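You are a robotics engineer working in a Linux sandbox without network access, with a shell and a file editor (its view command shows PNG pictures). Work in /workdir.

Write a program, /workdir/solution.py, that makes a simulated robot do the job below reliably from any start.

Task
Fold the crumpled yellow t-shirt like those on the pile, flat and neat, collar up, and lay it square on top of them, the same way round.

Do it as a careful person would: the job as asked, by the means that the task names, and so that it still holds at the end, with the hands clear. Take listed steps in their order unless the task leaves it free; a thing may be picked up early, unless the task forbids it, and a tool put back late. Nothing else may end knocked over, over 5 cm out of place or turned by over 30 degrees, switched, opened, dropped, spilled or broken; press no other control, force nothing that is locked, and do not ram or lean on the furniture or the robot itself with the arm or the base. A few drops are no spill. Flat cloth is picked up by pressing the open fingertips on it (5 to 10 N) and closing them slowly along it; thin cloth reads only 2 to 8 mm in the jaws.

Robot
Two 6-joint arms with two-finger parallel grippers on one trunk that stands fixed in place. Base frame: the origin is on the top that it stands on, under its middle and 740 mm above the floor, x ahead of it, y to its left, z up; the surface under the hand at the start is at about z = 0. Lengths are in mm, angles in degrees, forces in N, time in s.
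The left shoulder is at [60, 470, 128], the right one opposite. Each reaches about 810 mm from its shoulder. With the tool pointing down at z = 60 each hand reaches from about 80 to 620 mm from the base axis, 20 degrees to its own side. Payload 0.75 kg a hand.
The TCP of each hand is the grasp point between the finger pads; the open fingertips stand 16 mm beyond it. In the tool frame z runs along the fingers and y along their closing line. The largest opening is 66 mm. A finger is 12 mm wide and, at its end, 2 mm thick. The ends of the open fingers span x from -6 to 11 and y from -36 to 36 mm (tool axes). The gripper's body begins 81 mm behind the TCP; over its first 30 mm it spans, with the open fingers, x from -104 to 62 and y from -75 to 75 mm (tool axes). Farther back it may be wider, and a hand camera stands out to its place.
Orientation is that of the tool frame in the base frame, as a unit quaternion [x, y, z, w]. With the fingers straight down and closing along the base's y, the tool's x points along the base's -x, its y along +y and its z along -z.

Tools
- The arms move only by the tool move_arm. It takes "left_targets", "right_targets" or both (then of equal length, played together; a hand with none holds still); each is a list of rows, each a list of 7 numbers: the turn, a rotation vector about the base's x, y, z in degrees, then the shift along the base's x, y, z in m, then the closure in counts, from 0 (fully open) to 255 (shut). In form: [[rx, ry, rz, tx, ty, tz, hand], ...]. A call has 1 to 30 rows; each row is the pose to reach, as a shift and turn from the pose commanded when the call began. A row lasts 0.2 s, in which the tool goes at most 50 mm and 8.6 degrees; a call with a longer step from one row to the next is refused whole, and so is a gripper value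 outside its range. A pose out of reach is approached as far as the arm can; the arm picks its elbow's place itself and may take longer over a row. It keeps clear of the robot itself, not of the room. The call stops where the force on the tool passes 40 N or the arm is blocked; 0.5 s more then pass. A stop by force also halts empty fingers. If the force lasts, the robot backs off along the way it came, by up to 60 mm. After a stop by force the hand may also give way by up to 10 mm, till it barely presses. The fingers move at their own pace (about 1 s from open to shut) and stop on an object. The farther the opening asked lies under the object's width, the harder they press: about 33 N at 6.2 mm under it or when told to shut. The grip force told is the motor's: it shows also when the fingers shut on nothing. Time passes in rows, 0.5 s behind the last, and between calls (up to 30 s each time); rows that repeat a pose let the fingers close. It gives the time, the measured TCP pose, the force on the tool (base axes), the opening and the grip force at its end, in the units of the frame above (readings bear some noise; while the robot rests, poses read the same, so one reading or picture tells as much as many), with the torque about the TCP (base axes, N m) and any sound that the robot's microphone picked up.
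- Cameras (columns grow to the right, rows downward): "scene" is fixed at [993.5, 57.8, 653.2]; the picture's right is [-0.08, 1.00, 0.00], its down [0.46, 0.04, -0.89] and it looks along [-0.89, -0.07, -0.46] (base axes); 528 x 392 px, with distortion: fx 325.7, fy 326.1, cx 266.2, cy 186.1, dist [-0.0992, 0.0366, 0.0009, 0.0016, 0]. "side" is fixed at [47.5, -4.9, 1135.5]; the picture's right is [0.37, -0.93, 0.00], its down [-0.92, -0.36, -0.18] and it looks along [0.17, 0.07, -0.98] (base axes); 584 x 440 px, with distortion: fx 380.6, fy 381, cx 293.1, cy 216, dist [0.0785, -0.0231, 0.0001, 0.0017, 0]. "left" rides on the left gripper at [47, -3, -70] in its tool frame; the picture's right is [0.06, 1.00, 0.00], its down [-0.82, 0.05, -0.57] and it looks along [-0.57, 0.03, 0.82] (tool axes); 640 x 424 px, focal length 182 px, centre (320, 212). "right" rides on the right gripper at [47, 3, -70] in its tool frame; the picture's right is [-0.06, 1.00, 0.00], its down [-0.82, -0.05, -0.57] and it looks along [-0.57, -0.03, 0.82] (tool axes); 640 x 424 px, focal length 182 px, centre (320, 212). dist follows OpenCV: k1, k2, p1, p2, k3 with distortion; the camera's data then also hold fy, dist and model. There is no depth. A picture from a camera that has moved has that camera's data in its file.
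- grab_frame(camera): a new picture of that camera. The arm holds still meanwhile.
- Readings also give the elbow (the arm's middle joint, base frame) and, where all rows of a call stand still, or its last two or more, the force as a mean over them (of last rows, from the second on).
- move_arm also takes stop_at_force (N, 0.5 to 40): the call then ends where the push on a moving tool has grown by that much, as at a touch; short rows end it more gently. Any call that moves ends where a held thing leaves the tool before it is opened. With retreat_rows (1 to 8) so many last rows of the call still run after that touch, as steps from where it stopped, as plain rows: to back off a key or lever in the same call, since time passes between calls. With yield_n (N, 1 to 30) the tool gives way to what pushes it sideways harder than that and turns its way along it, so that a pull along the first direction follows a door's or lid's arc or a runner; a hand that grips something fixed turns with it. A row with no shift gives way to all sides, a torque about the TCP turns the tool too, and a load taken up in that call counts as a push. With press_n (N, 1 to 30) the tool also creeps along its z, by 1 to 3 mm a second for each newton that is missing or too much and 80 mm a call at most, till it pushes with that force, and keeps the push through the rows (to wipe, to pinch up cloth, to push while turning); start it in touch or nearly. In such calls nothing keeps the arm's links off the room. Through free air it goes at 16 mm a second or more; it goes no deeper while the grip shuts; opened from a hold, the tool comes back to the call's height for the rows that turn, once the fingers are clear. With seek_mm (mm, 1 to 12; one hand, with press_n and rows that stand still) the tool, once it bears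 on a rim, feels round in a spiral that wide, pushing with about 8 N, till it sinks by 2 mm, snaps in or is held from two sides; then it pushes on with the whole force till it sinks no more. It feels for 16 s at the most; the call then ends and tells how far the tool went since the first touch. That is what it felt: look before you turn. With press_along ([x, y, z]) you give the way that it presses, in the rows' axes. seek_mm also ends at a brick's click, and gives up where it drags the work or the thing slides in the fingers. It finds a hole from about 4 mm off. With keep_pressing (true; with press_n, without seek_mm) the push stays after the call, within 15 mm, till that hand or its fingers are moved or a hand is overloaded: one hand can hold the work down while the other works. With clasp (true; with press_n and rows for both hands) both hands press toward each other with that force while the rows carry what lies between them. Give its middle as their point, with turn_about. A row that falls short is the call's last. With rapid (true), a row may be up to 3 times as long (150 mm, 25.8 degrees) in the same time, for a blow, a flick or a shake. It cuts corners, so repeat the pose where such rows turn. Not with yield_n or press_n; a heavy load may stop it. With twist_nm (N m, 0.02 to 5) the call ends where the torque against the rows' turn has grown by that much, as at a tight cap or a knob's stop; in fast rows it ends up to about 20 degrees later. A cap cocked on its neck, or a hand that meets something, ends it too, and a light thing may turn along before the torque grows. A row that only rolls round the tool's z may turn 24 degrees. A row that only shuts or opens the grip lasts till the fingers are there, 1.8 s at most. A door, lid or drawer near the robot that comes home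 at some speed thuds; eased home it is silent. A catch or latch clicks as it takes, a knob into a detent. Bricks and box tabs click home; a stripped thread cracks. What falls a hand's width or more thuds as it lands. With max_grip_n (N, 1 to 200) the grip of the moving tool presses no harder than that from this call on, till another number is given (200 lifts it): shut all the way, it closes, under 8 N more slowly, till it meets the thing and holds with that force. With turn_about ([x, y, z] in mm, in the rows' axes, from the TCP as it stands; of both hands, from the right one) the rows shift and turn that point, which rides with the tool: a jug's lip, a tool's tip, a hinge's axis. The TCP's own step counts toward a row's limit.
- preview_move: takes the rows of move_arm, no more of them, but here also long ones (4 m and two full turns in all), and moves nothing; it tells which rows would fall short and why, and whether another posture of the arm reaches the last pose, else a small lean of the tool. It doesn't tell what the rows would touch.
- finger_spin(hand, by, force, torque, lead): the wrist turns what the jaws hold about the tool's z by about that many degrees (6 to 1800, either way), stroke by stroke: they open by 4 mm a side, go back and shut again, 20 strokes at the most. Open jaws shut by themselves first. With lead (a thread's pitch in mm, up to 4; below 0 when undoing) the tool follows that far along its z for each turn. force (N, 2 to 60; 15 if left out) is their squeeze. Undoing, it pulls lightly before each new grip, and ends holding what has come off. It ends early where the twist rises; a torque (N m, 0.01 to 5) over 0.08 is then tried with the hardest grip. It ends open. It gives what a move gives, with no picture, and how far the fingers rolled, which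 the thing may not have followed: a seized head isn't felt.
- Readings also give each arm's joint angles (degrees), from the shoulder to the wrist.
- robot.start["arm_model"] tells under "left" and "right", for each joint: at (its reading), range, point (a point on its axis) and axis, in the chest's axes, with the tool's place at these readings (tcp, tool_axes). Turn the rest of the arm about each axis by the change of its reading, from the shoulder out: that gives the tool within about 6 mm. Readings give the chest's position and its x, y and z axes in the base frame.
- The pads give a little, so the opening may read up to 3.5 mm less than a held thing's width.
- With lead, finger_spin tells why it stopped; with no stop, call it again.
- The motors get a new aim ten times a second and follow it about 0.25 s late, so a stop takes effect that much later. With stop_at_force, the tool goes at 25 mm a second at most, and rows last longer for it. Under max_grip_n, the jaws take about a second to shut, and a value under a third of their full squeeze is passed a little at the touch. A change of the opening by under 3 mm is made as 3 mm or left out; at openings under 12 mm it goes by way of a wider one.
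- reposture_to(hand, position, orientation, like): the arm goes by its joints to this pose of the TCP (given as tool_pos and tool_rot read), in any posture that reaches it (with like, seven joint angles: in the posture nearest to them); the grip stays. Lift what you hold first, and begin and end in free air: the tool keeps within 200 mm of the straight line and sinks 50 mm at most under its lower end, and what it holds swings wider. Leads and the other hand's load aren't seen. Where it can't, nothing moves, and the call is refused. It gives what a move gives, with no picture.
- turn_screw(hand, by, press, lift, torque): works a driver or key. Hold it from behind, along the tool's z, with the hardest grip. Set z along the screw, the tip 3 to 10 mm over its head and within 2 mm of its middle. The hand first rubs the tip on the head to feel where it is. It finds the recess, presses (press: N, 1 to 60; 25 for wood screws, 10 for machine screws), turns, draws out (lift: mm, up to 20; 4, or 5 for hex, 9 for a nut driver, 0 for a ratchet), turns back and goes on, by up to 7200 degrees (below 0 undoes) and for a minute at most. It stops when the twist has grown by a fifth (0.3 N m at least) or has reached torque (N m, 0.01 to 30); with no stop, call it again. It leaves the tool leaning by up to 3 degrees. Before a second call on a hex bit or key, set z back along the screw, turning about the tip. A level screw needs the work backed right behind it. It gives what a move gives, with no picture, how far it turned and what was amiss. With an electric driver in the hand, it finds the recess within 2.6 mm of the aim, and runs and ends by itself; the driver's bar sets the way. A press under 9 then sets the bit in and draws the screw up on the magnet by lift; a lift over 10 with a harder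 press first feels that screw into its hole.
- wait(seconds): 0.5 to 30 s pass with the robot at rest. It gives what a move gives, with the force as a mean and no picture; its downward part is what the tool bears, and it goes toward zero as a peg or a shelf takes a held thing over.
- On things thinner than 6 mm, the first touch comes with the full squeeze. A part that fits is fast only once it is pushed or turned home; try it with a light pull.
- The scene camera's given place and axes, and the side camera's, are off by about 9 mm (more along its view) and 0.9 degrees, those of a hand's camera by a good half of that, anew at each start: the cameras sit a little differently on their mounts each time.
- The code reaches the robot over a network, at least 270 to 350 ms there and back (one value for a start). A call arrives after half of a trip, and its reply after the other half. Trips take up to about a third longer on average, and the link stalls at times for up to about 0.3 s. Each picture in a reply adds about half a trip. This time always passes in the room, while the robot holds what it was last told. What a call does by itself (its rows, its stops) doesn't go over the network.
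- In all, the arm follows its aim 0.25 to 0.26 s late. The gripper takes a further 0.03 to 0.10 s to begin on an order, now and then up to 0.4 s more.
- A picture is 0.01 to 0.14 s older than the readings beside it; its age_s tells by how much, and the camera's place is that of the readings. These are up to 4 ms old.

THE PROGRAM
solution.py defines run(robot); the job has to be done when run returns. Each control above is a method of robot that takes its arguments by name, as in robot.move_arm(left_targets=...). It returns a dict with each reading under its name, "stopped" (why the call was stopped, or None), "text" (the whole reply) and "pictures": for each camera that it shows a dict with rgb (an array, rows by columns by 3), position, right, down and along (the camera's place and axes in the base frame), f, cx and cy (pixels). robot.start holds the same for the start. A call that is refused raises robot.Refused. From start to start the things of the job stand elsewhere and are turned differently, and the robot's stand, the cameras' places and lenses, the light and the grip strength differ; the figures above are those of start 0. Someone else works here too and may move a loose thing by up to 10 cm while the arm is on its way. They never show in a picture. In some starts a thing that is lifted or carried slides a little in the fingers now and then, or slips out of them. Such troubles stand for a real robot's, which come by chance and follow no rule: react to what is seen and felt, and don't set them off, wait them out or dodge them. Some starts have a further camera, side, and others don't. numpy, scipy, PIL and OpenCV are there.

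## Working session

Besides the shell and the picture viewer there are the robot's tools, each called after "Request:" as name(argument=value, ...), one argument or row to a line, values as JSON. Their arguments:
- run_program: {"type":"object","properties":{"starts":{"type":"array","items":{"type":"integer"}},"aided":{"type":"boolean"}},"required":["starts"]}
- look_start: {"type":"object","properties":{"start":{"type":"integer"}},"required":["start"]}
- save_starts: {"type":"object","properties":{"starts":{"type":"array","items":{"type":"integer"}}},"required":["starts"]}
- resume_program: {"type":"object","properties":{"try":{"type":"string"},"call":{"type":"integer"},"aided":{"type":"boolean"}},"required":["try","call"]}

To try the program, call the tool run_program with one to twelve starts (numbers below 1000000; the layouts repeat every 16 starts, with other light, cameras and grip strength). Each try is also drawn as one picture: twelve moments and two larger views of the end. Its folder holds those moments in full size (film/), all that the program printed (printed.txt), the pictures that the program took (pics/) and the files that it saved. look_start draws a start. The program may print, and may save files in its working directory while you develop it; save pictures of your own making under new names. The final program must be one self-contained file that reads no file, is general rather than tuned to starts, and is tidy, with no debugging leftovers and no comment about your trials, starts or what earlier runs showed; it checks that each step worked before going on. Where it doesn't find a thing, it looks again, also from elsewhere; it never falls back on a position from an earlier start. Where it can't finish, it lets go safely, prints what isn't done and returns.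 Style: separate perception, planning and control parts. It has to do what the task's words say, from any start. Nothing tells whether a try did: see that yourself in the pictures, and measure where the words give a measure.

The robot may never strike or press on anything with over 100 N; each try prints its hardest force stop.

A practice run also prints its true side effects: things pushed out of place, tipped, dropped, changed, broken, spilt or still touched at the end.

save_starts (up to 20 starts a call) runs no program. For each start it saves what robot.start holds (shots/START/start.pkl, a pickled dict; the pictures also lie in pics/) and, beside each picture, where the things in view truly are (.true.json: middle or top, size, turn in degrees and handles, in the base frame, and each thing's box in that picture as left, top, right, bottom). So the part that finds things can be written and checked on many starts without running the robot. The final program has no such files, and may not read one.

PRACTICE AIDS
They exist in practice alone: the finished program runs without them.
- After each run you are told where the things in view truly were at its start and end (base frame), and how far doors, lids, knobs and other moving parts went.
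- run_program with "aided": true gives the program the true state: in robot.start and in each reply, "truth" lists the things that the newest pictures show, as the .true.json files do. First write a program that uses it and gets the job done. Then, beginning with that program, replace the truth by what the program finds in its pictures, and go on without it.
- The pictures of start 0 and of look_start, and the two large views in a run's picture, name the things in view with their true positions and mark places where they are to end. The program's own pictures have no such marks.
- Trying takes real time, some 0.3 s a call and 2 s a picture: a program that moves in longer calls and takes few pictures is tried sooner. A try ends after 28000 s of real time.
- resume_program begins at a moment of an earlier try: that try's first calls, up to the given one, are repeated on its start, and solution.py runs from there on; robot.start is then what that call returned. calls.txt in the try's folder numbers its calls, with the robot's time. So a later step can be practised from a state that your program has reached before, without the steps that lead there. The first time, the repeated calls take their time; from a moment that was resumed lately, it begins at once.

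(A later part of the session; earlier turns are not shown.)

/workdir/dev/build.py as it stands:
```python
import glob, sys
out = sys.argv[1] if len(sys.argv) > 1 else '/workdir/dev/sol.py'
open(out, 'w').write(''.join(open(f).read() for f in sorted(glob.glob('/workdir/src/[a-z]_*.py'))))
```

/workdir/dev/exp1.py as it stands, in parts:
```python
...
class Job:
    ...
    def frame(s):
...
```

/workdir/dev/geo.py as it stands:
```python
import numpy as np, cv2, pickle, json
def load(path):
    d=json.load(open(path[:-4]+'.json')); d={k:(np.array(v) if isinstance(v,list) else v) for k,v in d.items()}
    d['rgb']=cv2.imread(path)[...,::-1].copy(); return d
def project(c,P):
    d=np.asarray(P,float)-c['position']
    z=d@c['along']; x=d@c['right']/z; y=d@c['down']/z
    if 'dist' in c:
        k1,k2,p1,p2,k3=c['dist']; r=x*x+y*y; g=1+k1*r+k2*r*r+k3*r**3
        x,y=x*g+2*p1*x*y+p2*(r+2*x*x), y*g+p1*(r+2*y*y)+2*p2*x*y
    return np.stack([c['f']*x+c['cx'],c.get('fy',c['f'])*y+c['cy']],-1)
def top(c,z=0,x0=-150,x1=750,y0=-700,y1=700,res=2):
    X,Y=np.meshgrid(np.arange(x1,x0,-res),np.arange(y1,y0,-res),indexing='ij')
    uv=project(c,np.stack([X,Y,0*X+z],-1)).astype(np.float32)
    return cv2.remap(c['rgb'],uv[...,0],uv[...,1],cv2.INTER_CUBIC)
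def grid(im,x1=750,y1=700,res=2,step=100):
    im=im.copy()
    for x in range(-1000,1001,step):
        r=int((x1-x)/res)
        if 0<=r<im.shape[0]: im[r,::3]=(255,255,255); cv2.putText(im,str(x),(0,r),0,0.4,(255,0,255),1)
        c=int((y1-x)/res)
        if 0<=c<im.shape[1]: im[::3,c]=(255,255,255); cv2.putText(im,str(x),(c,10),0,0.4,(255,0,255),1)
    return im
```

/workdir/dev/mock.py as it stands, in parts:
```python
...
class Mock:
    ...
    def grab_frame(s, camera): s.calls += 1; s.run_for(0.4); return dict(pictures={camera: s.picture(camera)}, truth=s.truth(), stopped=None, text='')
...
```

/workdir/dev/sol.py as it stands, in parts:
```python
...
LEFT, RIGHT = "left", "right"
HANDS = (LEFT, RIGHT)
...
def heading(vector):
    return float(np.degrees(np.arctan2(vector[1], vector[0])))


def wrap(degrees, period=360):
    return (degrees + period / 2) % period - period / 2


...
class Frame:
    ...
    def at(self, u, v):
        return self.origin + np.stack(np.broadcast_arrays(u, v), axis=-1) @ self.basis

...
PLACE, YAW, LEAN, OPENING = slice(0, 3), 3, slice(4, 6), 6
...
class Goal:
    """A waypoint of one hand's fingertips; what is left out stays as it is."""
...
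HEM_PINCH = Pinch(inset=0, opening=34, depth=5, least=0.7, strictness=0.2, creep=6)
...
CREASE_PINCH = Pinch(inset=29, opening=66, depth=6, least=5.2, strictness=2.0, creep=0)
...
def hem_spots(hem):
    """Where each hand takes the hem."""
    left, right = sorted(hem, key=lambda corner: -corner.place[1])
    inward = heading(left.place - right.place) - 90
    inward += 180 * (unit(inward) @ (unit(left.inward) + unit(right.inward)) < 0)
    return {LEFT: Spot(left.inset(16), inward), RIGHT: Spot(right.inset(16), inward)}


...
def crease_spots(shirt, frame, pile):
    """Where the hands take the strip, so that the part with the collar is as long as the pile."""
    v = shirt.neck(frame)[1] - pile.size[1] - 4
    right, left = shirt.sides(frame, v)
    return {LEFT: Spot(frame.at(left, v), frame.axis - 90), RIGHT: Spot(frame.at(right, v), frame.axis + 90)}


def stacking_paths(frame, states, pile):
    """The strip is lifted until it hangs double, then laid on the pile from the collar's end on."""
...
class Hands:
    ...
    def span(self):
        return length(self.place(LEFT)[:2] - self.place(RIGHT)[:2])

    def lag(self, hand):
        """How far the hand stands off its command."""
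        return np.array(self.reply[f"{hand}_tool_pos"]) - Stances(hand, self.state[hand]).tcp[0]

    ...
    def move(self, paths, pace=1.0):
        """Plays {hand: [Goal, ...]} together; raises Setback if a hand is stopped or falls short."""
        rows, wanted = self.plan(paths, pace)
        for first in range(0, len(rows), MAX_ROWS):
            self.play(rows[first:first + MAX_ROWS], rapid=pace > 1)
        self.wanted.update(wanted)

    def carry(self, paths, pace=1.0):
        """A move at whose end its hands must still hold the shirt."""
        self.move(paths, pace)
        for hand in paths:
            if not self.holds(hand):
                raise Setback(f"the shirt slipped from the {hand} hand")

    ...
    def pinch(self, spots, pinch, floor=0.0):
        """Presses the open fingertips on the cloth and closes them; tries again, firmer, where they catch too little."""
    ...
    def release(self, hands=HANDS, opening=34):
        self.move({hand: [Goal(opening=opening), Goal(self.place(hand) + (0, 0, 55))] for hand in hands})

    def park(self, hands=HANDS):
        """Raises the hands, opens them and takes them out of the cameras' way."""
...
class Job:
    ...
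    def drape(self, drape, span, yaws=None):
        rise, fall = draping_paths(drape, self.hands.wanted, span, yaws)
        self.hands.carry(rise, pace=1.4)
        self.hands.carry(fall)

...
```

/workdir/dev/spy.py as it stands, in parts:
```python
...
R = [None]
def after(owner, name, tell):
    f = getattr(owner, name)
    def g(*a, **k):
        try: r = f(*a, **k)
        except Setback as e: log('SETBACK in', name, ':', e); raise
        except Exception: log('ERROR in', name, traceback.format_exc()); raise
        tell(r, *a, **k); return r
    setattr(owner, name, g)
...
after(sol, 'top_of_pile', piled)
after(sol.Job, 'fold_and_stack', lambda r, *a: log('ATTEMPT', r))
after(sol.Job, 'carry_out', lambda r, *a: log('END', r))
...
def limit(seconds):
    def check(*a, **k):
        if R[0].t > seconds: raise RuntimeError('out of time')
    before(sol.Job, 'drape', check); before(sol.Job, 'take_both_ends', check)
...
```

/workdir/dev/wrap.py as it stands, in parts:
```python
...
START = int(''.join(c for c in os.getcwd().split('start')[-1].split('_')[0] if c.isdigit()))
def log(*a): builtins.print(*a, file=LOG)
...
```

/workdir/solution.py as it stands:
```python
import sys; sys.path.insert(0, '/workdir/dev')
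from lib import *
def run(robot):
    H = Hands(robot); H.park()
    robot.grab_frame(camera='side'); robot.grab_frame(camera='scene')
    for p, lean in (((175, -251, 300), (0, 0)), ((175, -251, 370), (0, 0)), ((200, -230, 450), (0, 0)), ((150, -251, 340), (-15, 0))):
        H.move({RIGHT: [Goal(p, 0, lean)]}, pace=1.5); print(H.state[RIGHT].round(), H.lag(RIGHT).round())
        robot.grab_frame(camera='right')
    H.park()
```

```bash
cd /workdir && cat dev/wrap.py dev/zoom.py dev/seq.py && tail -30 runs/011_start21/log.txt && ls runs/011_start21
```

```text
"""Logging wrapper for development runs."""
import os, time, builtins, numpy as np, cv2
np.set_printoptions(precision=0, suppress=True, linewidth=220)
LOG = open('log.txt', 'w', buffering=1)
START = int(''.join(c for c in os.getcwd().split('start')[-1].split('_')[0] if c.isdigit()))
def log(*a): builtins.print(*a, file=LOG)
class Logged:
    def __init__(s, robot):
        s.robot = robot; s.start = robot.start; s.Refused = robot.Refused; s.n = 0; s.t = 0; s.truth = None; s.things = []; s.note(robot.start)
    def note(s, r):
        s.t = r.get('t', s.t); s.cpu = time.process_time()
        for t in r.get('truth', []):
            if 'yellow' in t['name']: s.truth = t
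        s.things = r.get('truth', s.things)
    def move_arm(s, **kw):
        t = time.time(); cpu = time.process_time()-s.cpu; r = s.robot.move_arm(**kw); s.n += 1; s.note(r)
        log('  #%d t=%.1f real=%.0f cpu=%.1f' % (s.n, s.t, time.time()-t, cpu), *[f"| {h[0]} {np.array(r[h+'_tool_pos'])} F{np.array(r[h+'_wrist_force'])} w{r[h+'_gripper_width']}" for h in ('left', 'right') if h+'_targets' in kw], r['stopped'] or '')
        return r
    def grab_frame(s, camera):
        r = s.robot.grab_frame(camera=camera); s.n += 1; s.note(r)
        if s.truth and camera == 'side': log('  #%d pic' % s.n, np.array(s.truth['own_corners']).round().astype(int).tolist(), s.truth['neck'], s.truth['lies_open'], s.truth['top_z'])
        return r
    def __getattr__(s, k):
        def f(**kw):
            r = getattr(s.robot, k)(**kw); s.n += 1; s.note(r); return r
        return f
def px(p): return np.round((np.array((380, 650))-1-(np.asarray(p, float)[..., :2]-(-100., -620.))/2)[..., ::-1]).astype(np.int32)
def draw(robot, rgb, name, lines=(), dots=()):
    im = np.ascontiguousarray(rgb[::-1, ::-1].astype(np.uint8))
    for l, c in zip(lines, [(255, 0, 255), (0, 255, 255), (0, 255, 0), (255, 255, 255)]*3): cv2.polylines(im, [px(l)], True, c, 1)
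    for d in dots: cv2.circle(im, tuple(map(int, px(d))), 4, (0, 255, 0), 1)
    t = robot.truth
    if t:
        for k, q in zip(['H1', 'H2', 'S1', 'S2', 'N'], t['own_corners']+[t['neck']]):
            u = tuple(map(int, px(q))); cv2.circle(im, u, 2, (255, 0, 0), -1); cv2.putText(im, k, u, 0, .4, (0, 0, 255), 1)
    cv2.imwrite(f'v{robot.n:03d}_{name}.png', im[..., ::-1])
import sys, glob, os; sys.path.insert(0,'/workdir/dev')
import geo
from lib import *
# zoom.py out cols x0,x1,y0,y1,res,z  run:start:call ...
out, cols = sys.argv[1], int(sys.argv[2]); x0,x1,y0,y1,res,z = map(float, sys.argv[3].split(',')); ims=[]
for a in sys.argv[4:]:
    r,s,c = a.split(':'); d=f'/workdir/runs/{r}_start{s}/pics'; fs=sorted(glob.glob(d+'/*_side.png'))
    p0=geo.load(fs[1]); cam=Camera(p0); cam.calibrate(p0['rgb']); p=geo.load(fs[int(c)] if c[0] in '-+' else f'{d}/{int(c):03d}_side.png')
    X,Y=np.meshgrid(np.arange(x1,x0,-res),np.arange(y1,y0,-res),indexing='ij'); uv=cam.project(np.dstack([X,Y,0*X+z])).astype(np.float32)
    im=cv2.remap(p['rgb'],uv[...,0],uv[...,1],cv2.INTER_CUBIC)
    for g in range(-600,700,50):
        if x0<g<x1: im[int((x1-g)/res),::6]=255; cv2.putText(im,str(g),(0,int((x1-g)/res)),0,.3,(0,0,0))
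        if y0<g<y1: im[::6,int((y1-g)/res)]=255; cv2.putText(im,str(g),(int((y1-g)/res),8),0,.3,(0,0,0))
    cv2.putText(im,a,(30,im.shape[0]-4),0,.45,(255,255,255)); ims.append(im)
ims+=[0*ims[0]]*(-len(ims)%cols)
cv2.imwrite(out,np.vstack([np.hstack(ims[i:i+cols]) for i in range(0,len(ims),cols)])[...,::-1])
import sys, glob, cv2, numpy as np
# seq.py out run starts... : one row of annotated top views per start
out, run = sys.argv[1:3]; rows=[]; W=int(sys.argv[3]); cols=1600//W
for s in sys.argv[4:]:
    ims=[]
    for f in sorted(glob.glob(f'/workdir/runs/{run}_start{s}/v*.png') if run!='m' else glob.glob(f'/workdir/mock/m_start{s}/v*.png')):
        if 'heap' in f: continue
        im=cv2.imread(f)[10:340,50:520]; im=cv2.resize(im,(W,W*33//47),interpolation=cv2.INTER_AREA); cv2.putText(im,s+' '+f.split('/')[-1][1:-4],(2,im.shape[0]-4),0,.4,(255,255,255),1); ims.append(im)
    ims+=[0*ims[0]]*(-len(ims)%cols)
    rows+=[np.hstack(ims[i:i+cols]) for i in range(0,len(ims),cols)]
cv2.imwrite(out,np.vstack(rows))
  #37 t=108.4 real=5 cpu=0.4 | l [447. 243.  38.] F[1. 0. 4.] w44.2 | r [102. 106.  34.] F[ -0. -14.   0.] w44.2 
  #38 t=115.8 real=56 cpu=0.1 | l [447. 243.  19.] F[-2.  1.  1.] w3.8 | r [104. 109.  17.] F[ 0. 15.  2.] w3.0 
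PINCH left [446. 241.] dev -4 lean [0. 0.] width 44 depth 5 held 3.8 at [444. 242.   3.]
PINCH right [103. 110.] dev 5 lean [4. 2.] width 44 depth 5 held 3.0 at [103. 110.  -0.]
  #39 t=118.3 real=21 cpu=0.1 | l [512.  76. 167.] F[ 6. -6.  2.] w3.8 | r [178. -57. 174.] F[2. 8. 0.] w3.0 
  taut (array([ 2., -3.]), array([-8.,  4.]), 3.8) (array([3., 1.]), array([6., 5.]), 3.0)
  #41 t=121.3 real=23 cpu=0.1 | l [449. 244.  21.] F[ 6. -4.  6.] w3.8 | r [111. 104.  21.] F[ -1. -12.   1.] w3.0 
  laid (array([ 80., 382.]), array([-5., -4.]), array([  9., -23.]), 3.8) (array([78., 19.]), array([-7., -2.]), array([8., 3.]), 3.0)
  #42 t=122.7 real=15 cpu=0.0 | l [444. 250.  69.] F[-0. -0. -4.] w25.8 | r [110. 109.  62.] F[-0. 15. -0.] w26.0 
  #43 t=125.5 real=3 cpu=0.2 | l [301. 538. 231.] F[ 0.  0. -4.] w66.0 | r [ 303. -538.  234.] F[-4.  1. -4.] w66.0 
  #44 pic [[91, 96, 2], [134, 24, 11], [431, 188, 1], [447, 123, 6]] [517.0, 173.0, 2.0] 0.47 37.0
LOOK strip area 687
STRIP [124.  30.] 21 [-91.  93.] [-82.  87.] [-79.  72.] [-81.  80.] [-79.  89.] 424.0 neck [ -4. 424.]
ACT half 200.0 [-79.  72.]
  #46 t=130.5 real=11 cpu=0.6 | l [296. 135.  42.] F[ 1. -0.  2.] w53.0 | r [326.  59.  43.] F[1. 1. 3.] w53.0 
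  #47 t=132.7 real=25 cpu=0.1 | l [297. 141.  29.] F[ 4. -4. -3.] w4.2 | r [327.  54.  21.] F[ 6.  8. -3.] w4.0 
PINCH left [300. 130.] dev 2 lean [ 14. -33.] width 54 depth 6 held 4.2 at [300. 135.   9.]
PINCH right [324.  68.] dev -5 lean [-12.  42.] width 54 depth 6 held 4.0 at [324.  63.   2.]
  #48 t=135.5 real=28 cpu=0.4 | l [294. 142.  36.] F[ 1. -2. -4.] w63.5 | r [325.  53.  26.] F[ 4.  4. -4.] w64.2 
  #49 t=137.9 real=24 cpu=0.1 | l [298. 135.  28.] F[ 4. -4. -3.] w5.0 | r [325.  60.  21.] F[ 3.  5. -1.] w6.0 
PINCH left [300. 130.] dev 2 lean [ 14. -33.] width 64 depth 12 held 5.0 at [301. 128.   9.]
PINCH right [324.  68.] dev -5 lean [-12.  42.] width 64 depth 12 held 6.0 at [323.  70.   2.]
  #50 t=142.0 real=38 cpu=0.2 | l [ 288. -204.  308.] F[-4.  6. -1.] w4.5 | r [ 300. -292.  320.] F[4. 3. 3.] w5.2 
  #52 t=146.0 real=35 cpu=0.1 | l [  42. -213.  109.] F[ 1. -2.  3.] w4.2 | r [  43. -296.  114.] F[ 0. -1.  4.] w5.0 
  laid (array([ 31., -79.]), array([31.,  2., 18.]), array([ 44., -48.]), 4.2) (array([-36., -97.]), array([13.,  1., 20.]), array([-27.,  32.]), 5.0)
  #54 t=147.8 real=13 cpu=0.0 | l [  33. -211.  142.] F[-0. -2. -3.] w30.2 | r [  41. -299.  169.] F[-0.  0. -4.] w30.0 
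  #55 t=152.1 real=10 cpu=0.2 | l [318. 536. 255.] F[-3. -2. -3.] w66.0 | r [ 312. -539.  251.] F[-4.  1. -3.] w66.0 
  #56 pic [[161, -153, 72], [155, -324, 72], [163, -234, 65], [159, -279, 83]] [225.0, -275.0, 72.0] 0.29 111.0
LOOK pile area 412
RESULT [ -1. -24.] -3 [200. 232.] 0.89
calls.txt
film
film.png
log.txt
pics
printed.txt
solution.py
v002_heap.png
v007_line.png
v012_draped.png
v018_apex.png
v026_hem.png
v036_right.png
v044_strip.png
v056_pile.png
```

```bash
cd /workdir && rm -f view/*.png; python3 dev/zoom.py view/a.png 4 -30,290,-400,-100,0.8,85 011:16:1 011:16:-1 011:18:-1 011:19:-1 011:20:-1 011:21:-1 011:22:-1 011:23:-1 011:24:-1 011:25:-1 011:26:-1 011:27:-1; ls runs/011_start21/film; cat shots/21/pics/*side*.true.json | head -c 3000
```

```text
00_0s.png
01_12s.png
02_27s.png
03_44s.png
04_62s.png
05_75s.png
06_98s.png
07_116s.png
08_126s.png
09_135s.png
10_146s.png
11_153s.png
{"time_s": 0.0, "things": [{"name": "yellow t-shirt", "centre": [184.0, 84.0, 22.0], "corners": [[285.0, 130.0, 11.0], [113.0, 192.0, 5.0], [77.0, 52.0, 15.0], [201.0, -10.0, 17.0]], "top_z": 65.0, "own_corners": [[137.0, 54.0, 3.0], [187.0, 90.0, 2.0], [225.0, 27.0, 1.0], [125.0, 192.0, 2.0]], "lies_open": 0.22, "neck": [225.0, 125.0, 2.0], "box": [175, 197, 270, 289]}, {"name": "flat washing basket", "centre": [485.0, -390.0, 38.0], "size": [210.0, 280.0, 75.0], "yaw": 0.0, "tilt": 0, "foot_top_z": [0.0, 75.0], "box": [387, 114, 526, 229]}, {"name": "folded red t-shirt", "centre": [135.0, -251.0, 52.0], "size": [189.0, 229.0, 21.0], "yaw": -90.0, "tilt": 0, "foot_top_z": [42.0, 62.0], "box": [319, 243, 416, 356]}, {"name": "folded white t-shirt", "centre": [143.0, -245.0, 31.0], "size": [189.0, 229.0, 21.0], "yaw": -89.0, "tilt": 0, "foot_top_z": [18.0, 43.0], "box": [316,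 245, 370, 352]}, {"name": "orange", "centre": [575.0, -170.0, 35.0], "size": [76.0, 76.0, 70.0], "yaw": -90.0, "tilt": 1, "foot_top_z": [0.0, 70.0], "box": [356, 104, 387, 135]}, {"name": "folded teal t-shirt", "centre": [135.0, -253.0, 10.0], "size": [189.0, 229.0, 21.0], "yaw": -91.0, "tilt": 0, "foot_top_z": [-2.0, 22.0], "box": [317, 334, 392, 360]}]}Traceback (most recent call last):
  File "/workdir/dev/zoom.py", line 8, in <module>
    p0=geo.load(fs[1]); cam=Camera(p0); cam.calibrate(p0['rgb']); p=geo.load(fs[int(c)] if c[0] in '-+' else f'{d}/{int(c):03d}_side.png')
                                                                    ~~~~~~~~^^^^^^^^^^^^^^^^^^^^^^^^^^^^^^^^^^^^^^^^^^^^^^^^^^^^^^^^^^^^^^
  File "/workdir/dev/geo.py", line 3, in load
    d=json.load(open(path[:-4]+'.json')); d={k:(np.array(v) if isinstance(v,list) else v) for k,v in d.items()}
                ~~~~^^^^^^^^^^^^^^^^^^^
FileNotFoundError: [Errno 2] No such file or directory: '/workdir/runs/011_start16/pics/001_side.json'
```

View /workdir/view/a.png

```text
The path /workdir/view/a.png does not exist. Please provide a valid path.
```

```bash
cd /workdir && rm -f view/*.png; python3 dev/zoom.py view/a.png 4 -30,290,-400,-100,0.8,85 011:16:+1 011:16:-1 011:18:-1 011:19:-1 011:20:-1 011:21:-1 011:22:-1 011:23:-1 011:24:-1 011:25:-1 011:26:-1 011:27:-1
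```

```text
(no output)
```

View /workdir/view/a.png

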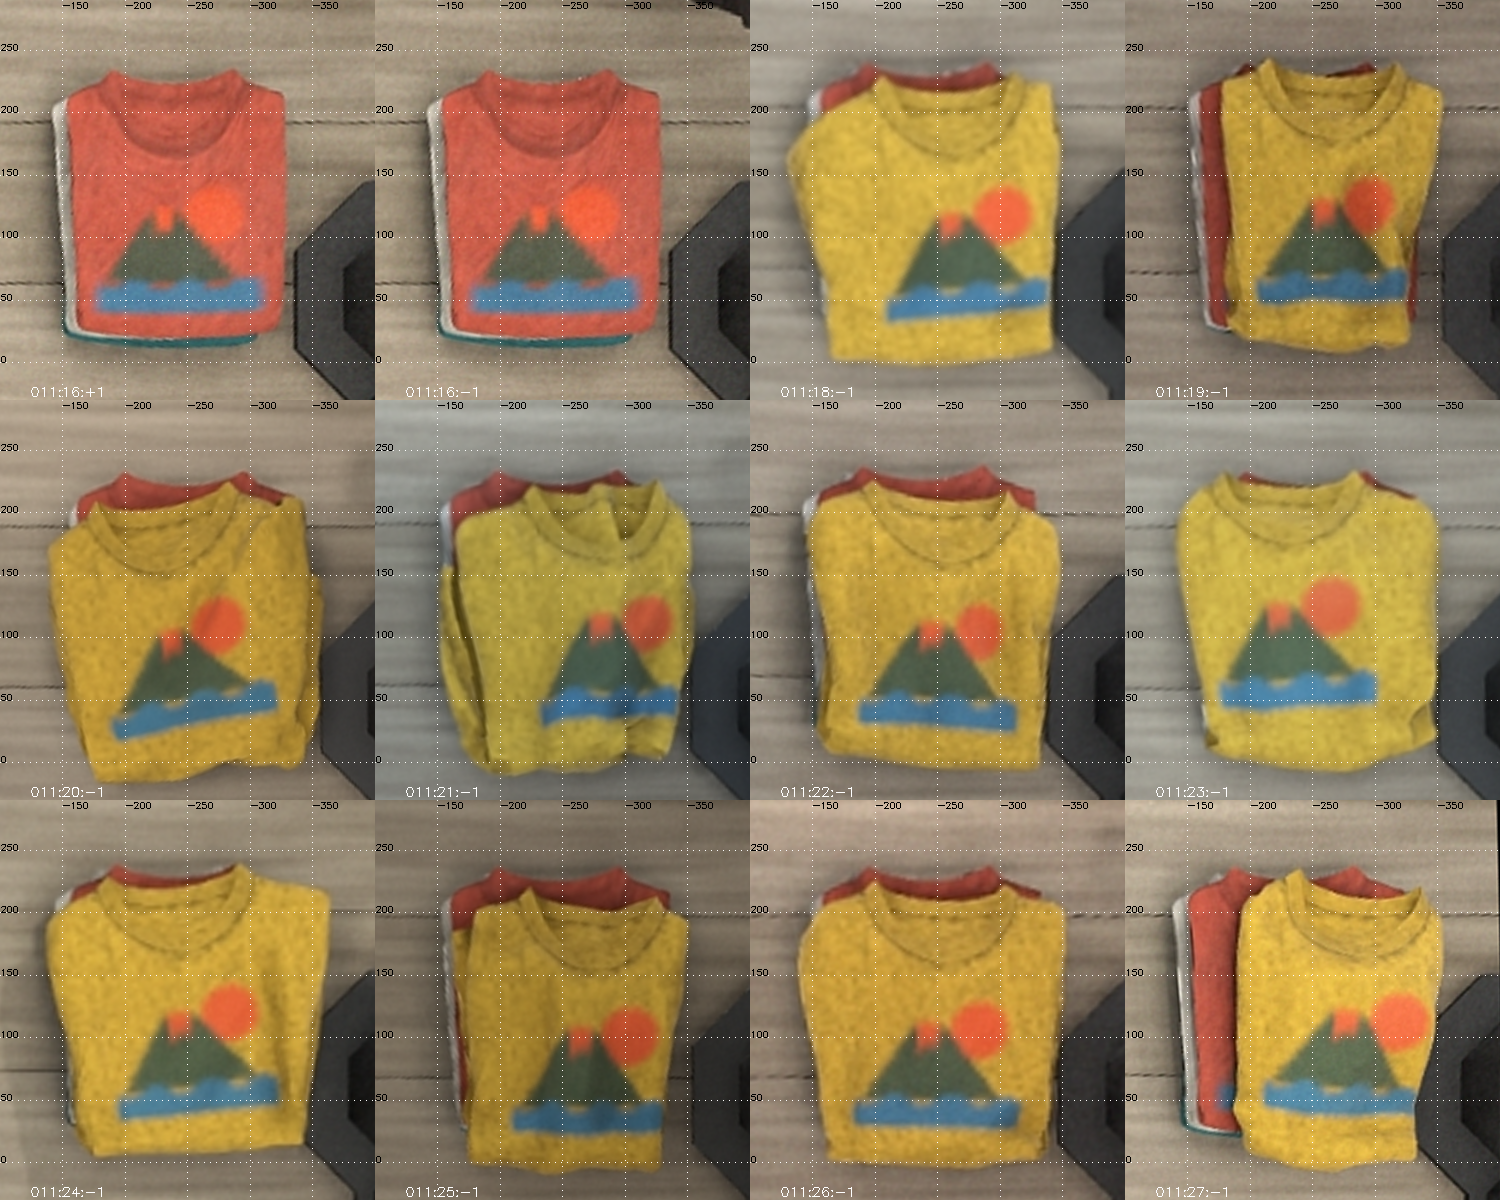

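```bash
cd /workdir && cat > dev/v13.py <<'E'
import sys; sys.path.insert(0, '/workdir/dev')
from spy import *
limit(150)
sol.STRICT_ATTEMPTS, sol.LENIENT_ATTEMPTS = 0, 1
V = START % 3
log('VARIANT', V)
def pics(*names):
    for n in names: R[0].grab_frame(camera=n)
def stack(job, shirt, frame):
    H = job.hands
    H.pinch(crease_spots(shirt, frame, job.pile), CREASE_PINCH)
    lift, lay = stacking_paths(frame, H.wanted, job.pile)
    H.carry(lift); pics('scene', 'side')
    H.carry(lay); pics('scene', 'side')
    log('LAID', *[(H.state[h], H.lag(h)) for h in HANDS])
    H.release(opening=30)
    H.park()
sol.Job.stack = stack
if V == 1:
    def drape_by_hem(job, hem, drape):
        spots = hem_spots(hem); H = job.hands
        H.pinch(spots, HEM_PINCH)
        turn = wrap(drape.frame.axis + 90 - heading(spots[LEFT].place - spots[RIGHT].place))
        job.drape(drape, H.span() - 10, {hand: H.wanted[hand][YAW] + turn for hand in HANDS})
        H.move({h: [Goal((None, None, -3), rows=2), Goal(opening=34), Goal((None, None, 55))] for h in HANDS})
        H.park()
    sol.Job.drape_by_hem = drape_by_hem
if V == 2:
    sol.CREASE_PINCH = CREASE_PINCH = CREASE_PINCH._replace(inset=36)
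def profile(H):
    H.move({LEFT: [Goal((190, -20, 200), -95, (0, -25)), Goal((190, -40, 70))]}, pace=1.8); pics('left')
    H.move({LEFT: [Goal((190, -20, 200))]}, pace=1.8)
def finish(r, job, strict):
    H, pile = job.hands, job.pile
    try:
        profile(H); H.park([LEFT]); pics('scene')
        for u in (55, -55):
            a, b = pile.frame.at(u, -55), pile.frame.at(u, -135)
            H.move({RIGHT: [Goal((*a, pile.top + 90), 90, (0, 0), 40)]}, pace=1.8)
            H.move({RIGHT: [Goal((*a, pile.top + 24), rows=2), Goal((*b, pile.top + 24), rows=5), Goal((*b, pile.top + 90))]})
        H.park([RIGHT]); pics('scene', 'side'); profile(H); H.park([LEFT])
    except Setback as e: log('FINISH', e)
after(sol.Job, 'fold_and_stack', finish)
E
python3 dev/build.py && timeout 550 python3 dev/mock.py 2 dev/v13.py "flat=(330,100,10,True)" 2>&1 | tail -5; grep -v '^  #' mock/m_start2/log.txt | tail -30
```

```text
MOCK overstretch 30
MOCK overstretch 30
MOCK overstretch 29
Not done: the shirt's edges are off the pile's
mock 2 sim 144 real 88
LOOK carry_out area 1407
PILE red [ 133. -252.] 0.8 [179. 215.] 64
LOOK spread area 1407
PINCH left [111. 215.] (8, 30, 3, 0.7, 1.0, 10) dev -8 lean [0. 0.] held 3.5 at [111. 214.  15.]
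LOOK take_both_ends area 686
PINCH right [303.  63.] (12, 34, 3, 0.7, 0.6, 10) dev -2 lean [2. 3.] held 3.5 at [303.  63.  15.]
LOOK open_out area 907
PINCH left [228. 228.] (12, 34, 3, 0.7, 0.6, 10) dev -4 lean [0. 0.] held 3.0 at [228. 228.  15.]
LOOK open_out area 1049
PINCH left [201. 259.] (0, 34, 5, 0.7, 0.2, 6) dev -19 lean [0. 0.] held 4.0 at [201. 259.  15.]
PINCH right [198. -27.] (0, 34, 5, 0.7, 0.2, 6) dev 25 lean [0. 0.] held 4.0 at [198. -27.  15.]
LOOK spread area 1375
FLAT [65. 17.] 11 W [-156.  155.] [-155.  156.] neck [  0. 425.] u [-224.   -2.] [227. 422.]
FOLD -1 80 spots [-80.   0.] [-78. 408.] ends [-80.  20.] [-78. 406.]
PINCH right [101. -58.] (20, 44, 5, 2.6, 2.0, 0) dev 7 lean [0. 0.] held 4.5 at [101. -57.  15.]
PINCH left [461.  16.] (20, 44, 5, 2.6, 2.0, 0) dev -6 lean [16.  2.] held 4.0 at [461.  16.  15.]
LOOK tuck area 1049
FOLD 1 80 spots [54.  4.] [ 60. 409.] ends [54. 27.] [ 60. 412.]
PINCH right [78. 74.] (20, 44, 5, 2.6, 2.0, 0) dev 4 lean [0. 0.] held 3.5 at [78. 74. 15.]
PINCH left [435. 151.] (20, 44, 5, 2.6, 2.0, 0) dev -5 lean [0. 0.] held 4.0 at [435. 151.  15.]
LOOK tuck area 725
STRIP [85.  8.] 10 [-85.  88.] [-87.  86.] [-88.  86.] [-88.  89.] [-86.  91.] neck [ 22. 423.] ["the collar is not in the strip's middle"]
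PILE red [ 133. -252.] 1.1 [179. 215.] 64
PINCH left [277.  93.] (36, 66, 6, 5.2, 2.0, 0) dev 2 lean [  7. -31.] held 9.5 at [277.  93.  15.]
PINCH right [295.  -6.] (36, 66, 6, 5.2, 2.0, 0) dev -1 lean [-6. 36.] held 7.5 at [295.  -6.  15.]
LAID (array([  45., -203.,   84.,  -87.,  -13.,  -41.,    0.]), array([ 0., -0.,  0.])) (array([  47., -304.,   84.,   90.,  -21.,   26.,    0.]), array([ 0., -0.,  0.]))
PILE yellow [ 108. -262.] 0.3 [206. 230.] 80
RESULT [ -9. -25.] -1 [206. 230.] 0.93 neck [ 16. 120.] rise 16 ["the shirt's edges are off the pile's"]
ATTEMPT ["the shirt's edges are off the pile's"]
END ["the shirt's edges are off the pile's"]
```

```bash
cd /workdir && cp dev/v13.py solution.py
```

```text
(no output)
```

Request:
run_program(
  starts=[16,17,18,19,20,21,22,23,24,25,26,27],
  aided=true,
)

```text
start 16: the program ran to its end; ended at 168 s after 73 calls; force stops 0; side effects: none; picture: runs/013_start16/film.png
truly, at the start (base frame, mm): yellow t-shirt middle [162.0, 74.0, 22.0], its own corners (two of the hem, then the upper outer ends) [[109.0, 58.0, 3.0], [167.0, 79.0, 2.0], [186.0, 8.0, 1.0], [135.0, 194.0, 2.0]], the middle of its top edge [213.0, 102.0, 2.0], 22% lying open; flat washing basket middle [485.0, -390.0, 38.0], turned 0.0 degrees; folded red t-shirt middle [135.0, -251.0, 52.0], turned -90.0 degrees; folded white t-shirt middle [143.0, -245.0, 31.0], turned -89.0 degrees; orange middle [575.0, -170.0, 35.0], turned -90.0 degrees; folded teal t-shirt middle [135.0, -253.0, 10.0], turned -91.0 degrees; mug middle [565.0, 590.0, 48.0], turned 110.0 degrees
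truly, at the end (base frame, mm): yellow t-shirt middle [124.0, -262.0, 78.0], its own corners (two of the hem, then the upper outer ends) [[238.0, -228.0, 76.0], [233.0, -313.0, 69.0], [162.0, -199.0, 75.0], [156.0, -311.0, 75.0]], the middle of its top edge [226.0, -274.0, 73.0], 24% lying open; flat washing basket middle [485.0, -390.0, 38.0], turned 0.0 degrees; mug middle [565.0, 590.0, 48.0], turned 110.0 degrees; folded red t-shirt middle [135.0, -252.0, 52.0], turned -90.0 degrees; folded white t-shirt middle [143.0, -245.0, 31.0], turned -89.0 degrees; folded teal t-shirt middle [135.0, -253.0, 10.0], turned -91.0 degrees
The shirt lies folded on the pile.

start 17: the program ran to its end; ended at 107 s after 44 calls; force stops 0; side effects: none; picture: runs/013_start17/film.png
truly, at the start (base frame, mm): yellow t-shirt middle [198.0, 61.0, 22.0], its own corners (two of the hem, then the upper outer ends) [[147.0, 39.0, 3.0], [203.0, 66.0, 2.0], [229.0, -2.0, 1.0], [158.0, 177.0, 2.0]], the middle of its top edge [245.0, 94.0, 2.0], 22% lying open; folded red t-shirt middle [135.0, -251.0, 52.0], turned -90.0 degrees; folded white t-shirt middle [143.0, -245.0, 31.0], turned -89.0 degrees; folded teal t-shirt middle [135.0, -253.0, 10.0], turned -91.0 degrees; orange middle [575.0, -170.0, 35.0], turned -90.0 degrees
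truly, at the end (base frame, mm): yellow t-shirt middle [332.0, 121.0, 18.0], its own corners (two of the hem, then the upper outer ends) [[348.0, -128.0, 10.0], [308.0, 103.0, 2.0], [322.0, 307.0, 7.0], [285.0, 27.0, 1.0]], the middle of its top edge [368.0, 212.0, 3.0], 28% lying open; flat washing basket middle [485.0, -390.0, 38.0], turned 0.0 degrees; mug middle [565.0, 590.0, 48.0], turned 110.0 degrees; folded red t-shirt middle [135.0, -251.0, 52.0], turned -90.0 degrees; folded white t-shirt middle [143.0, -245.0, 31.0], turned -89.0 degrees; folded teal t-shirt middle [135.0, -253.0, 10.0], turned -91.0 degrees
Not done: the shirt is not folded and stacked; the shirt's hem does not show

start 18: the program ran to its end; ended at 161 s after 73 calls; force stops 0; side effects: none; picture: runs/013_start18/film.png
truly, at the start (base frame, mm): yellow t-shirt middle [161.0, 77.0, 22.0], its own corners (two of the hem, then the upper outer ends) [[105.0, 74.0, 3.0], [167.0, 81.0, 2.0], [168.0, 7.0, 1.0], [162.0, 200.0, 2.0]], the middle of its top edge [216.0, 93.0, 2.0], 22% lying open; flat washing basket middle [485.0, -390.0, 38.0], turned 0.0 degrees; folded red t-shirt middle [135.0, -251.0, 52.0], turned -90.0 degrees; folded white t-shirt middle [143.0, -245.0, 31.0], turned -89.0 degrees; orange middle [575.0, -170.0, 35.0], turned -90.0 degrees; folded teal t-shirt middle [135.0, -253.0, 10.0], turned -91.0 degrees
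truly, at the end (base frame, mm): yellow t-shirt middle [120.0, -259.0, 75.0], its own corners (two of the hem, then the upper outer ends) [[218.0, -231.0, 72.0], [226.0, -308.0, 65.0], [169.0, -195.0, 71.0], [171.0, -290.0, 76.0]], the middle of its top edge [228.0, -273.0, 64.0], 26% lying open; flat washing basket middle [485.0, -390.0, 38.0], turned 0.0 degrees; mug middle [565.0, 590.0, 48.0], turned 110.0 degrees; folded red t-shirt middle [135.0, -251.0, 52.0], turned -90.0 degrees; folded white t-shirt middle [143.0, -245.0, 31.0], turned -89.0 degrees; folded teal t-shirt middle [135.0, -253.0, 10.0], turned -91.0 degrees
The shirt lies folded on the pile.

start 19: the program ran to its end; ended at 168 s after 73 calls; force stops 0; side effects: none; picture: runs/013_start19/film.png
truly, at the start (base frame, mm): yellow t-shirt middle [145.0, 144.0, 22.0], its own corners (two of the hem, then the upper outer ends) [[89.0, 143.0, 3.0], [151.0, 148.0, 2.0], [150.0, 74.0, 1.0], [150.0, 267.0, 2.0]], the middle of its top edge [201.0, 158.0, 2.0], 22% lying open; flat washing basket middle [485.0, -390.0, 38.0], turned 0.0 degrees; folded red t-shirt middle [135.0, -251.0, 52.0], turned -90.0 degrees; folded white t-shirt middle [143.0, -245.0, 31.0], turned -89.0 degrees; orange middle [575.0, -170.0, 35.0], turned -90.0 degrees; folded teal t-shirt middle [135.0, -253.0, 10.0], turned -91.0 degrees; mug middle [565.0, 590.0, 48.0], turned 110.0 degrees
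truly, at the end (base frame, mm): yellow t-shirt middle [114.0, -265.0, 79.0], its own corners (two of the hem, then the upper outer ends) [[223.0, -270.0, 72.0], [219.0, -336.0, 68.0], [147.0, -209.0, 77.0], [139.0, -284.0, 75.0]], the middle of its top edge [224.0, -270.0, 77.0], 24% lying open; flat washing basket middle [485.0, -390.0, 38.0], turned 0.0 degrees; mug middle [565.0, 590.0, 48.0], turned 110.0 degrees; folded red t-shirt middle [135.0, -251.0, 52.0], turned -90.0 degrees; folded white t-shirt middle [143.0, -245.0, 31.0], turned -89.0 degrees; folded teal t-shirt middle [135.0, -253.0, 10.0], turned -91.0 degrees
Not done: the shirt's edges are off the pile's

start 20: the program ran to its end; ended at 159 s after 73 calls; force stops 0; side effects: none; picture: runs/013_start20/film.png
truly, at the start (base frame, mm): yellow t-shirt middle [217.0, 75.0, 22.0], its own corners (two of the hem, then the upper outer ends) [[162.0, 74.0, 3.0], [224.0, 79.0, 2.0], [223.0, 5.0, 1.0], [224.0, 198.0, 2.0]], the middle of its top edge [274.0, 89.0, 2.0], 22% lying open; flat washing basket middle [485.0, -390.0, 38.0], turned 0.0 degrees; folded red t-shirt middle [135.0, -251.0, 52.0], turned -90.0 degrees; folded white t-shirt middle [143.0, -245.0, 31.0], turned -89.0 degrees; orange middle [575.0, -170.0, 35.0], turned -90.0 degrees; folded teal t-shirt middle [135.0, -253.0, 10.0], turned -91.0 degrees
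truly, at the end (base frame, mm): yellow t-shirt middle [121.0, -252.0, 76.0], its own corners (two of the hem, then the upper outer ends) [[227.0, -222.0, 67.0], [228.0, -286.0, 67.0], [174.0, -225.0, 71.0], [147.0, -288.0, 75.0]], the middle of its top edge [227.0, -243.0, 67.0], 26% lying open; flat washing basket middle [485.0, -390.0, 38.0], turned 0.0 degrees; mug middle [565.0, 590.0, 48.0], turned 110.0 degrees; folded red t-shirt middle [135.0, -251.0, 52.0], turned -90.0 degrees; folded white t-shirt middle [143.0, -245.0, 31.0], turned -89.0 degrees; folded teal t-shirt middle [135.0, -253.0, 10.0], turned -91.0 degrees
The shirt lies folded on the pile.

start 21: the program ran to its end; ended at 166 s after 73 calls; force stops 0; side effects: none; picture: runs/013_start21/film.png
truly, at the start (base frame, mm): yellow t-shirt middle [184.0, 84.0, 22.0], its own corners (two of the hem, then the upper outer ends) [[137.0, 54.0, 3.0], [187.0, 90.0, 2.0], [225.0, 27.0, 1.0], [125.0, 192.0, 2.0]], the middle of its top edge [225.0, 125.0, 2.0], 22% lying open; flat washing basket middle [485.0, -390.0, 38.0], turned 0.0 degrees; folded red t-shirt middle [135.0, -251.0, 52.0], turned -90.0 degrees; folded white t-shirt middle [143.0, -245.0, 31.0], turned -89.0 degrees; orange middle [575.0, -170.0, 35.0], turned -90.0 degrees; folded teal t-shirt middle [135.0, -253.0, 10.0], turned -91.0 degrees
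truly, at the end (base frame, mm): yellow t-shirt middle [114.0, -266.0, 76.0], its own corners (two of the hem, then the upper outer ends) [[212.0, -208.0, 71.0], [209.0, -284.0, 68.0], [206.0, -240.0, 72.0], [145.0, -298.0, 75.0]], the middle of its top edge [226.0, -270.0, 64.0], 26% lying open; flat washing basket middle [485.0, -390.0, 38.0], turned 0.0 degrees; mug middle [565.0, 590.0, 48.0], turned 110.0 degrees; folded red t-shirt middle [135.0, -251.0, 52.0], turned -90.0 degrees; folded white t-shirt middle [143.0, -245.0, 31.0], turned -89.0 degrees; folded teal t-shirt middle [135.0, -253.0, 10.0], turned -91.0 degrees
Not done: the shirt's edges are off the pile's

start 22: the program ran to its end; ended at 158 s after 75 calls; force stops 0; side effects: none; picture: runs/013_start22/film.png
truly, at the start (base frame, mm): yellow t-shirt middle [166.0, 82.0, 22.0], its own corners (two of the hem, then the upper outer ends) [[111.0, 82.0, 3.0], [172.0, 86.0, 2.0], [171.0, 12.0, 1.0], [174.0, 205.0, 2.0]], the middle of its top edge [223.0, 95.0, 2.0], 22% lying open; flat washing basket middle [485.0, -390.0, 38.0], turned 0.0 degrees; folded red t-shirt middle [135.0, -251.0, 52.0], turned -90.0 degrees; folded white t-shirt middle [143.0, -245.0, 31.0], turned -89.0 degrees; orange middle [575.0, -170.0, 35.0], turned -90.0 degrees; mug middle [565.0, 590.0, 48.0], turned 110.0 degrees; folded teal t-shirt middle [135.0, -253.0, 10.0], turned -91.0 degrees
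truly, at the end (base frame, mm): yellow t-shirt middle [120.0, -257.0, 76.0], its own corners (two of the hem, then the upper outer ends) [[250.0, -246.0, 79.0], [231.0, -329.0, 68.0], [143.0, -183.0, 67.0], [159.0, -302.0, 78.0]], the middle of its top edge [214.0, -257.0, 76.0], 25% lying open; flat washing basket middle [485.0, -390.0, 38.0], turned 0.0 degrees; mug middle [565.0, 590.0, 48.0], turned 110.0 degrees; folded red t-shirt middle [135.0, -251.0, 52.0], turned -90.0 degrees; folded white t-shirt middle [143.0, -245.0, 31.0], turned -89.0 degrees; folded teal t-shirt middle [135.0, -253.0, 10.0], turned -91.0 degrees
The shirt lies folded on the pile.

start 23: the program ran to its end; ended at 108 s after 38 calls; force stops 0; side effects: none; picture: runs/013_start23/film.png
truly, at the start (base frame, mm): yellow t-shirt middle [106.0, 149.0, 22.0], its own corners (two of the hem, then the upper outer ends) [[52.0, 139.0, 3.0], [112.0, 153.0, 2.0], [123.0, 81.0, 1.0], [92.0, 271.0, 2.0]], the middle of its top edge [159.0, 171.0, 2.0], 22% lying open; flat washing basket middle [485.0, -390.0, 38.0], turned 0.0 degrees; mug middle [565.0, 590.0, 48.0], turned 110.0 degrees; folded red t-shirt middle [135.0, -251.0, 52.0], turned -90.0 degrees; folded white t-shirt middle [143.0, -245.0, 31.0], turned -89.0 degrees; orange middle [575.0, -170.0, 35.0], turned -90.0 degrees; folded teal t-shirt middle [135.0, -253.0, 10.0], turned -91.0 degrees
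truly, at the end (base frame, mm): yellow t-shirt middle [338.0, 113.0, 17.0], its own corners (two of the hem, then the upper outer ends) [[296.0, -121.0, 2.0], [324.0, 69.0, 1.0], [315.0, 338.0, 10.0], [320.0, -4.0, 1.0]], the middle of its top edge [374.0, 239.0, 2.0], 34% lying open; flat washing basket middle [485.0, -390.0, 38.0], turned 0.0 degrees; mug middle [565.0, 590.0, 48.0], turned 110.0 degrees; folded red t-shirt middle [135.0, -251.0, 52.0], turned -90.0 degrees; folded white t-shirt middle [143.0, -245.0, 31.0], turned -89.0 degrees; folded teal t-shirt middle [135.0, -253.0, 10.0], turned -91.0 degrees
Not done: the shirt is not folded and stacked; the shirt's hem does not show

start 24: the program ran to its end; ended at 222 s after 91 calls; force stops 0; side effects: none; picture: runs/013_start24/film.png
truly, at the start (base frame, mm): yellow t-shirt middle [178.0, 84.0, 22.0], its own corners (two of the hem, then the upper outer ends) [[140.0, 44.0, 3.0], [180.0, 91.0, 2.0], [232.0, 39.0, 1.0], [95.0, 175.0, 2.0]], the middle of its top edge [208.0, 134.0, 2.0], 22% lying open; flat washing basket middle [485.0, -390.0, 38.0], turned 0.0 degrees; folded red t-shirt middle [135.0, -251.0, 52.0], turned -90.0 degrees; folded white t-shirt middle [143.0, -245.0, 31.0], turned -89.0 degrees; orange middle [575.0, -170.0, 35.0], turned -90.0 degrees; folded teal t-shirt middle [135.0, -253.0, 10.0], turned -91.0 degrees; mug middle [565.0, 590.0, 48.0], turned 110.0 degrees
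truly, at the end (base frame, mm): yellow t-shirt middle [127.0, -256.0, 76.0], its own corners (two of the hem, then the upper outer ends) [[230.0, -194.0, 67.0], [181.0, -309.0, 86.0], [187.0, -209.0, 71.0], [192.0, -281.0, 82.0]], the middle of its top edge [239.0, -256.0, 64.0], 28% lying open; flat washing basket middle [485.0, -390.0, 38.0], turned 0.0 degrees; mug middle [565.0, 590.0, 48.0], turned 110.0 degrees; folded red t-shirt middle [135.0, -251.0, 52.0], turned -90.0 degrees; folded white t-shirt middle [143.0, -245.0, 31.0], turned -89.0 degrees; folded teal t-shirt middle [135.0, -253.0, 10.0], turned -91.0 degrees
The shirt lies folded on the pile.

start 25: the program ran to its end; ended at 188 s after 79 calls; force stops 0; side effects: none; picture: runs/013_start25/film.png
truly, at the start (base frame, mm): yellow t-shirt middle [158.0, 151.0, 22.0], its own corners (two of the hem, then the upper outer ends) [[105.0, 134.0, 3.0], [163.0, 156.0, 2.0], [182.0, 85.0, 1.0], [130.0, 270.0, 2.0]], the middle of its top edge [208.0, 179.0, 2.0], 22% lying open; flat washing basket middle [485.0, -390.0, 38.0], turned 0.0 degrees; mug middle [565.0, 590.0, 48.0], turned 110.0 degrees; folded red t-shirt middle [135.0, -251.0, 52.0], turned -90.0 degrees; folded white t-shirt middle [143.0, -245.0, 31.0], turned -89.0 degrees; orange middle [575.0, -170.0, 35.0], turned -90.0 degrees; folded teal t-shirt middle [135.0, -253.0, 10.0], turned -91.0 degrees
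truly, at the end (base frame, mm): yellow t-shirt middle [121.0, -256.0, 76.0], its own corners (two of the hem, then the upper outer ends) [[223.0, -208.0, 69.0], [223.0, -338.0, 72.0], [182.0, -219.0, 71.0], [192.0, -289.0, 79.0]], the middle of its top edge [226.0, -274.0, 66.0], 27% lying open; flat washing basket middle [485.0, -390.0, 38.0], turned 0.0 degrees; mug middle [565.0, 590.0, 48.0], turned 110.0 degrees; folded red t-shirt middle [135.0, -252.0, 52.0], turned -90.0 degrees; folded white t-shirt middle [143.0, -245.0, 31.0], turned -89.0 degrees; folded teal t-shirt middle [135.0, -253.0, 10.0], turned -91.0 degrees
The shirt lies folded on the pile.

start 26: the program ran to its end; ended at 162 s after 73 calls; force stops 0; side effects: none; picture: runs/013_start26/film.png
truly, at the start (base frame, mm): yellow t-shirt middle [180.0, 98.0, 22.0], its own corners (two of the hem, then the upper outer ends) [[125.0, 89.0, 3.0], [185.0, 102.0, 2.0], [195.0, 29.0, 1.0], [169.0, 220.0, 2.0]], the middle of its top edge [234.0, 119.0, 2.0], 22% lying open; flat washing basket middle [485.0, -390.0, 38.0], turned 0.0 degrees; mug middle [565.0, 590.0, 48.0], turned 110.0 degrees; folded red t-shirt middle [135.0, -251.0, 52.0], turned -90.0 degrees; folded white t-shirt middle [143.0, -245.0, 31.0], turned -89.0 degrees; orange middle [575.0, -170.0, 35.0], turned -90.0 degrees; folded teal t-shirt middle [135.0, -253.0, 10.0], turned -91.0 degrees
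truly, at the end (base frame, mm): yellow t-shirt middle [123.0, -259.0, 76.0], its own corners (two of the hem, then the upper outer ends) [[223.0, -237.0, 70.0], [229.0, -293.0, 65.0], [167.0, -199.0, 72.0], [150.0, -282.0, 75.0]], the middle of its top edge [235.0, -280.0, 65.0], 25% lying open; flat washing basket middle [485.0, -390.0, 38.0], turned 0.0 degrees; mug middle [565.0, 590.0, 48.0], turned 110.0 degrees; folded red t-shirt middle [135.0, -251.0, 52.0], turned -90.0 degrees; folded white t-shirt middle [143.0, -245.0, 31.0], turned -89.0 degrees; folded teal t-shirt middle [135.0, -253.0, 10.0], turned -91.0 degrees
The shirt lies folded on the pile.

start 27: the program ran to its end; ended at 94 s after 38 calls; force stops 0; side effects: none; picture: runs/013_start27/film.png
truly, at the start (base frame, mm): yellow t-shirt middle [204.0, 130.0, 22.0], its own corners (two of the hem, then the upper outer ends) [[151.0, 112.0, 3.0], [208.0, 135.0, 2.0], [229.0, 64.0, 1.0], [173.0, 249.0, 2.0]], the middle of its top edge [253.0, 159.0, 2.0], 22% lying open; folded red t-shirt middle [135.0, -251.0, 52.0], turned -90.0 degrees; folded white t-shirt middle [143.0, -245.0, 31.0], turned -89.0 degrees; mug middle [565.0, 590.0, 48.0], turned 110.0 degrees; folded teal t-shirt middle [135.0, -253.0, 10.0], turned -91.0 degrees; orange middle [575.0, -170.0, 35.0], turned -90.0 degrees
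truly, at the end (base frame, mm): yellow t-shirt middle [329.0, 76.0, 14.0], its own corners (two of the hem, then the upper outer ends) [[284.0, -10.0, 1.0], [442.0, -76.0, 2.0], [294.0, -120.0, 5.0], [338.0, 339.0, 13.0]], the middle of its top edge [361.0, 104.0, 4.0], 32% lying open; flat washing basket middle [485.0, -390.0, 38.0], turned 0.0 degrees; mug middle [565.0, 590.0, 48.0], turned 110.0 degrees; folded red t-shirt middle [135.0, -251.0, 52.0], turned -90.0 degrees; folded white t-shirt middle [143.0, -245.0, 31.0], turned -89.0 degrees; folded teal t-shirt middle [135.0, -253.0, 10.0], turned -91.0 degrees
Not done: the shirt is not folded and stacked; the shirt's hem does not show
```

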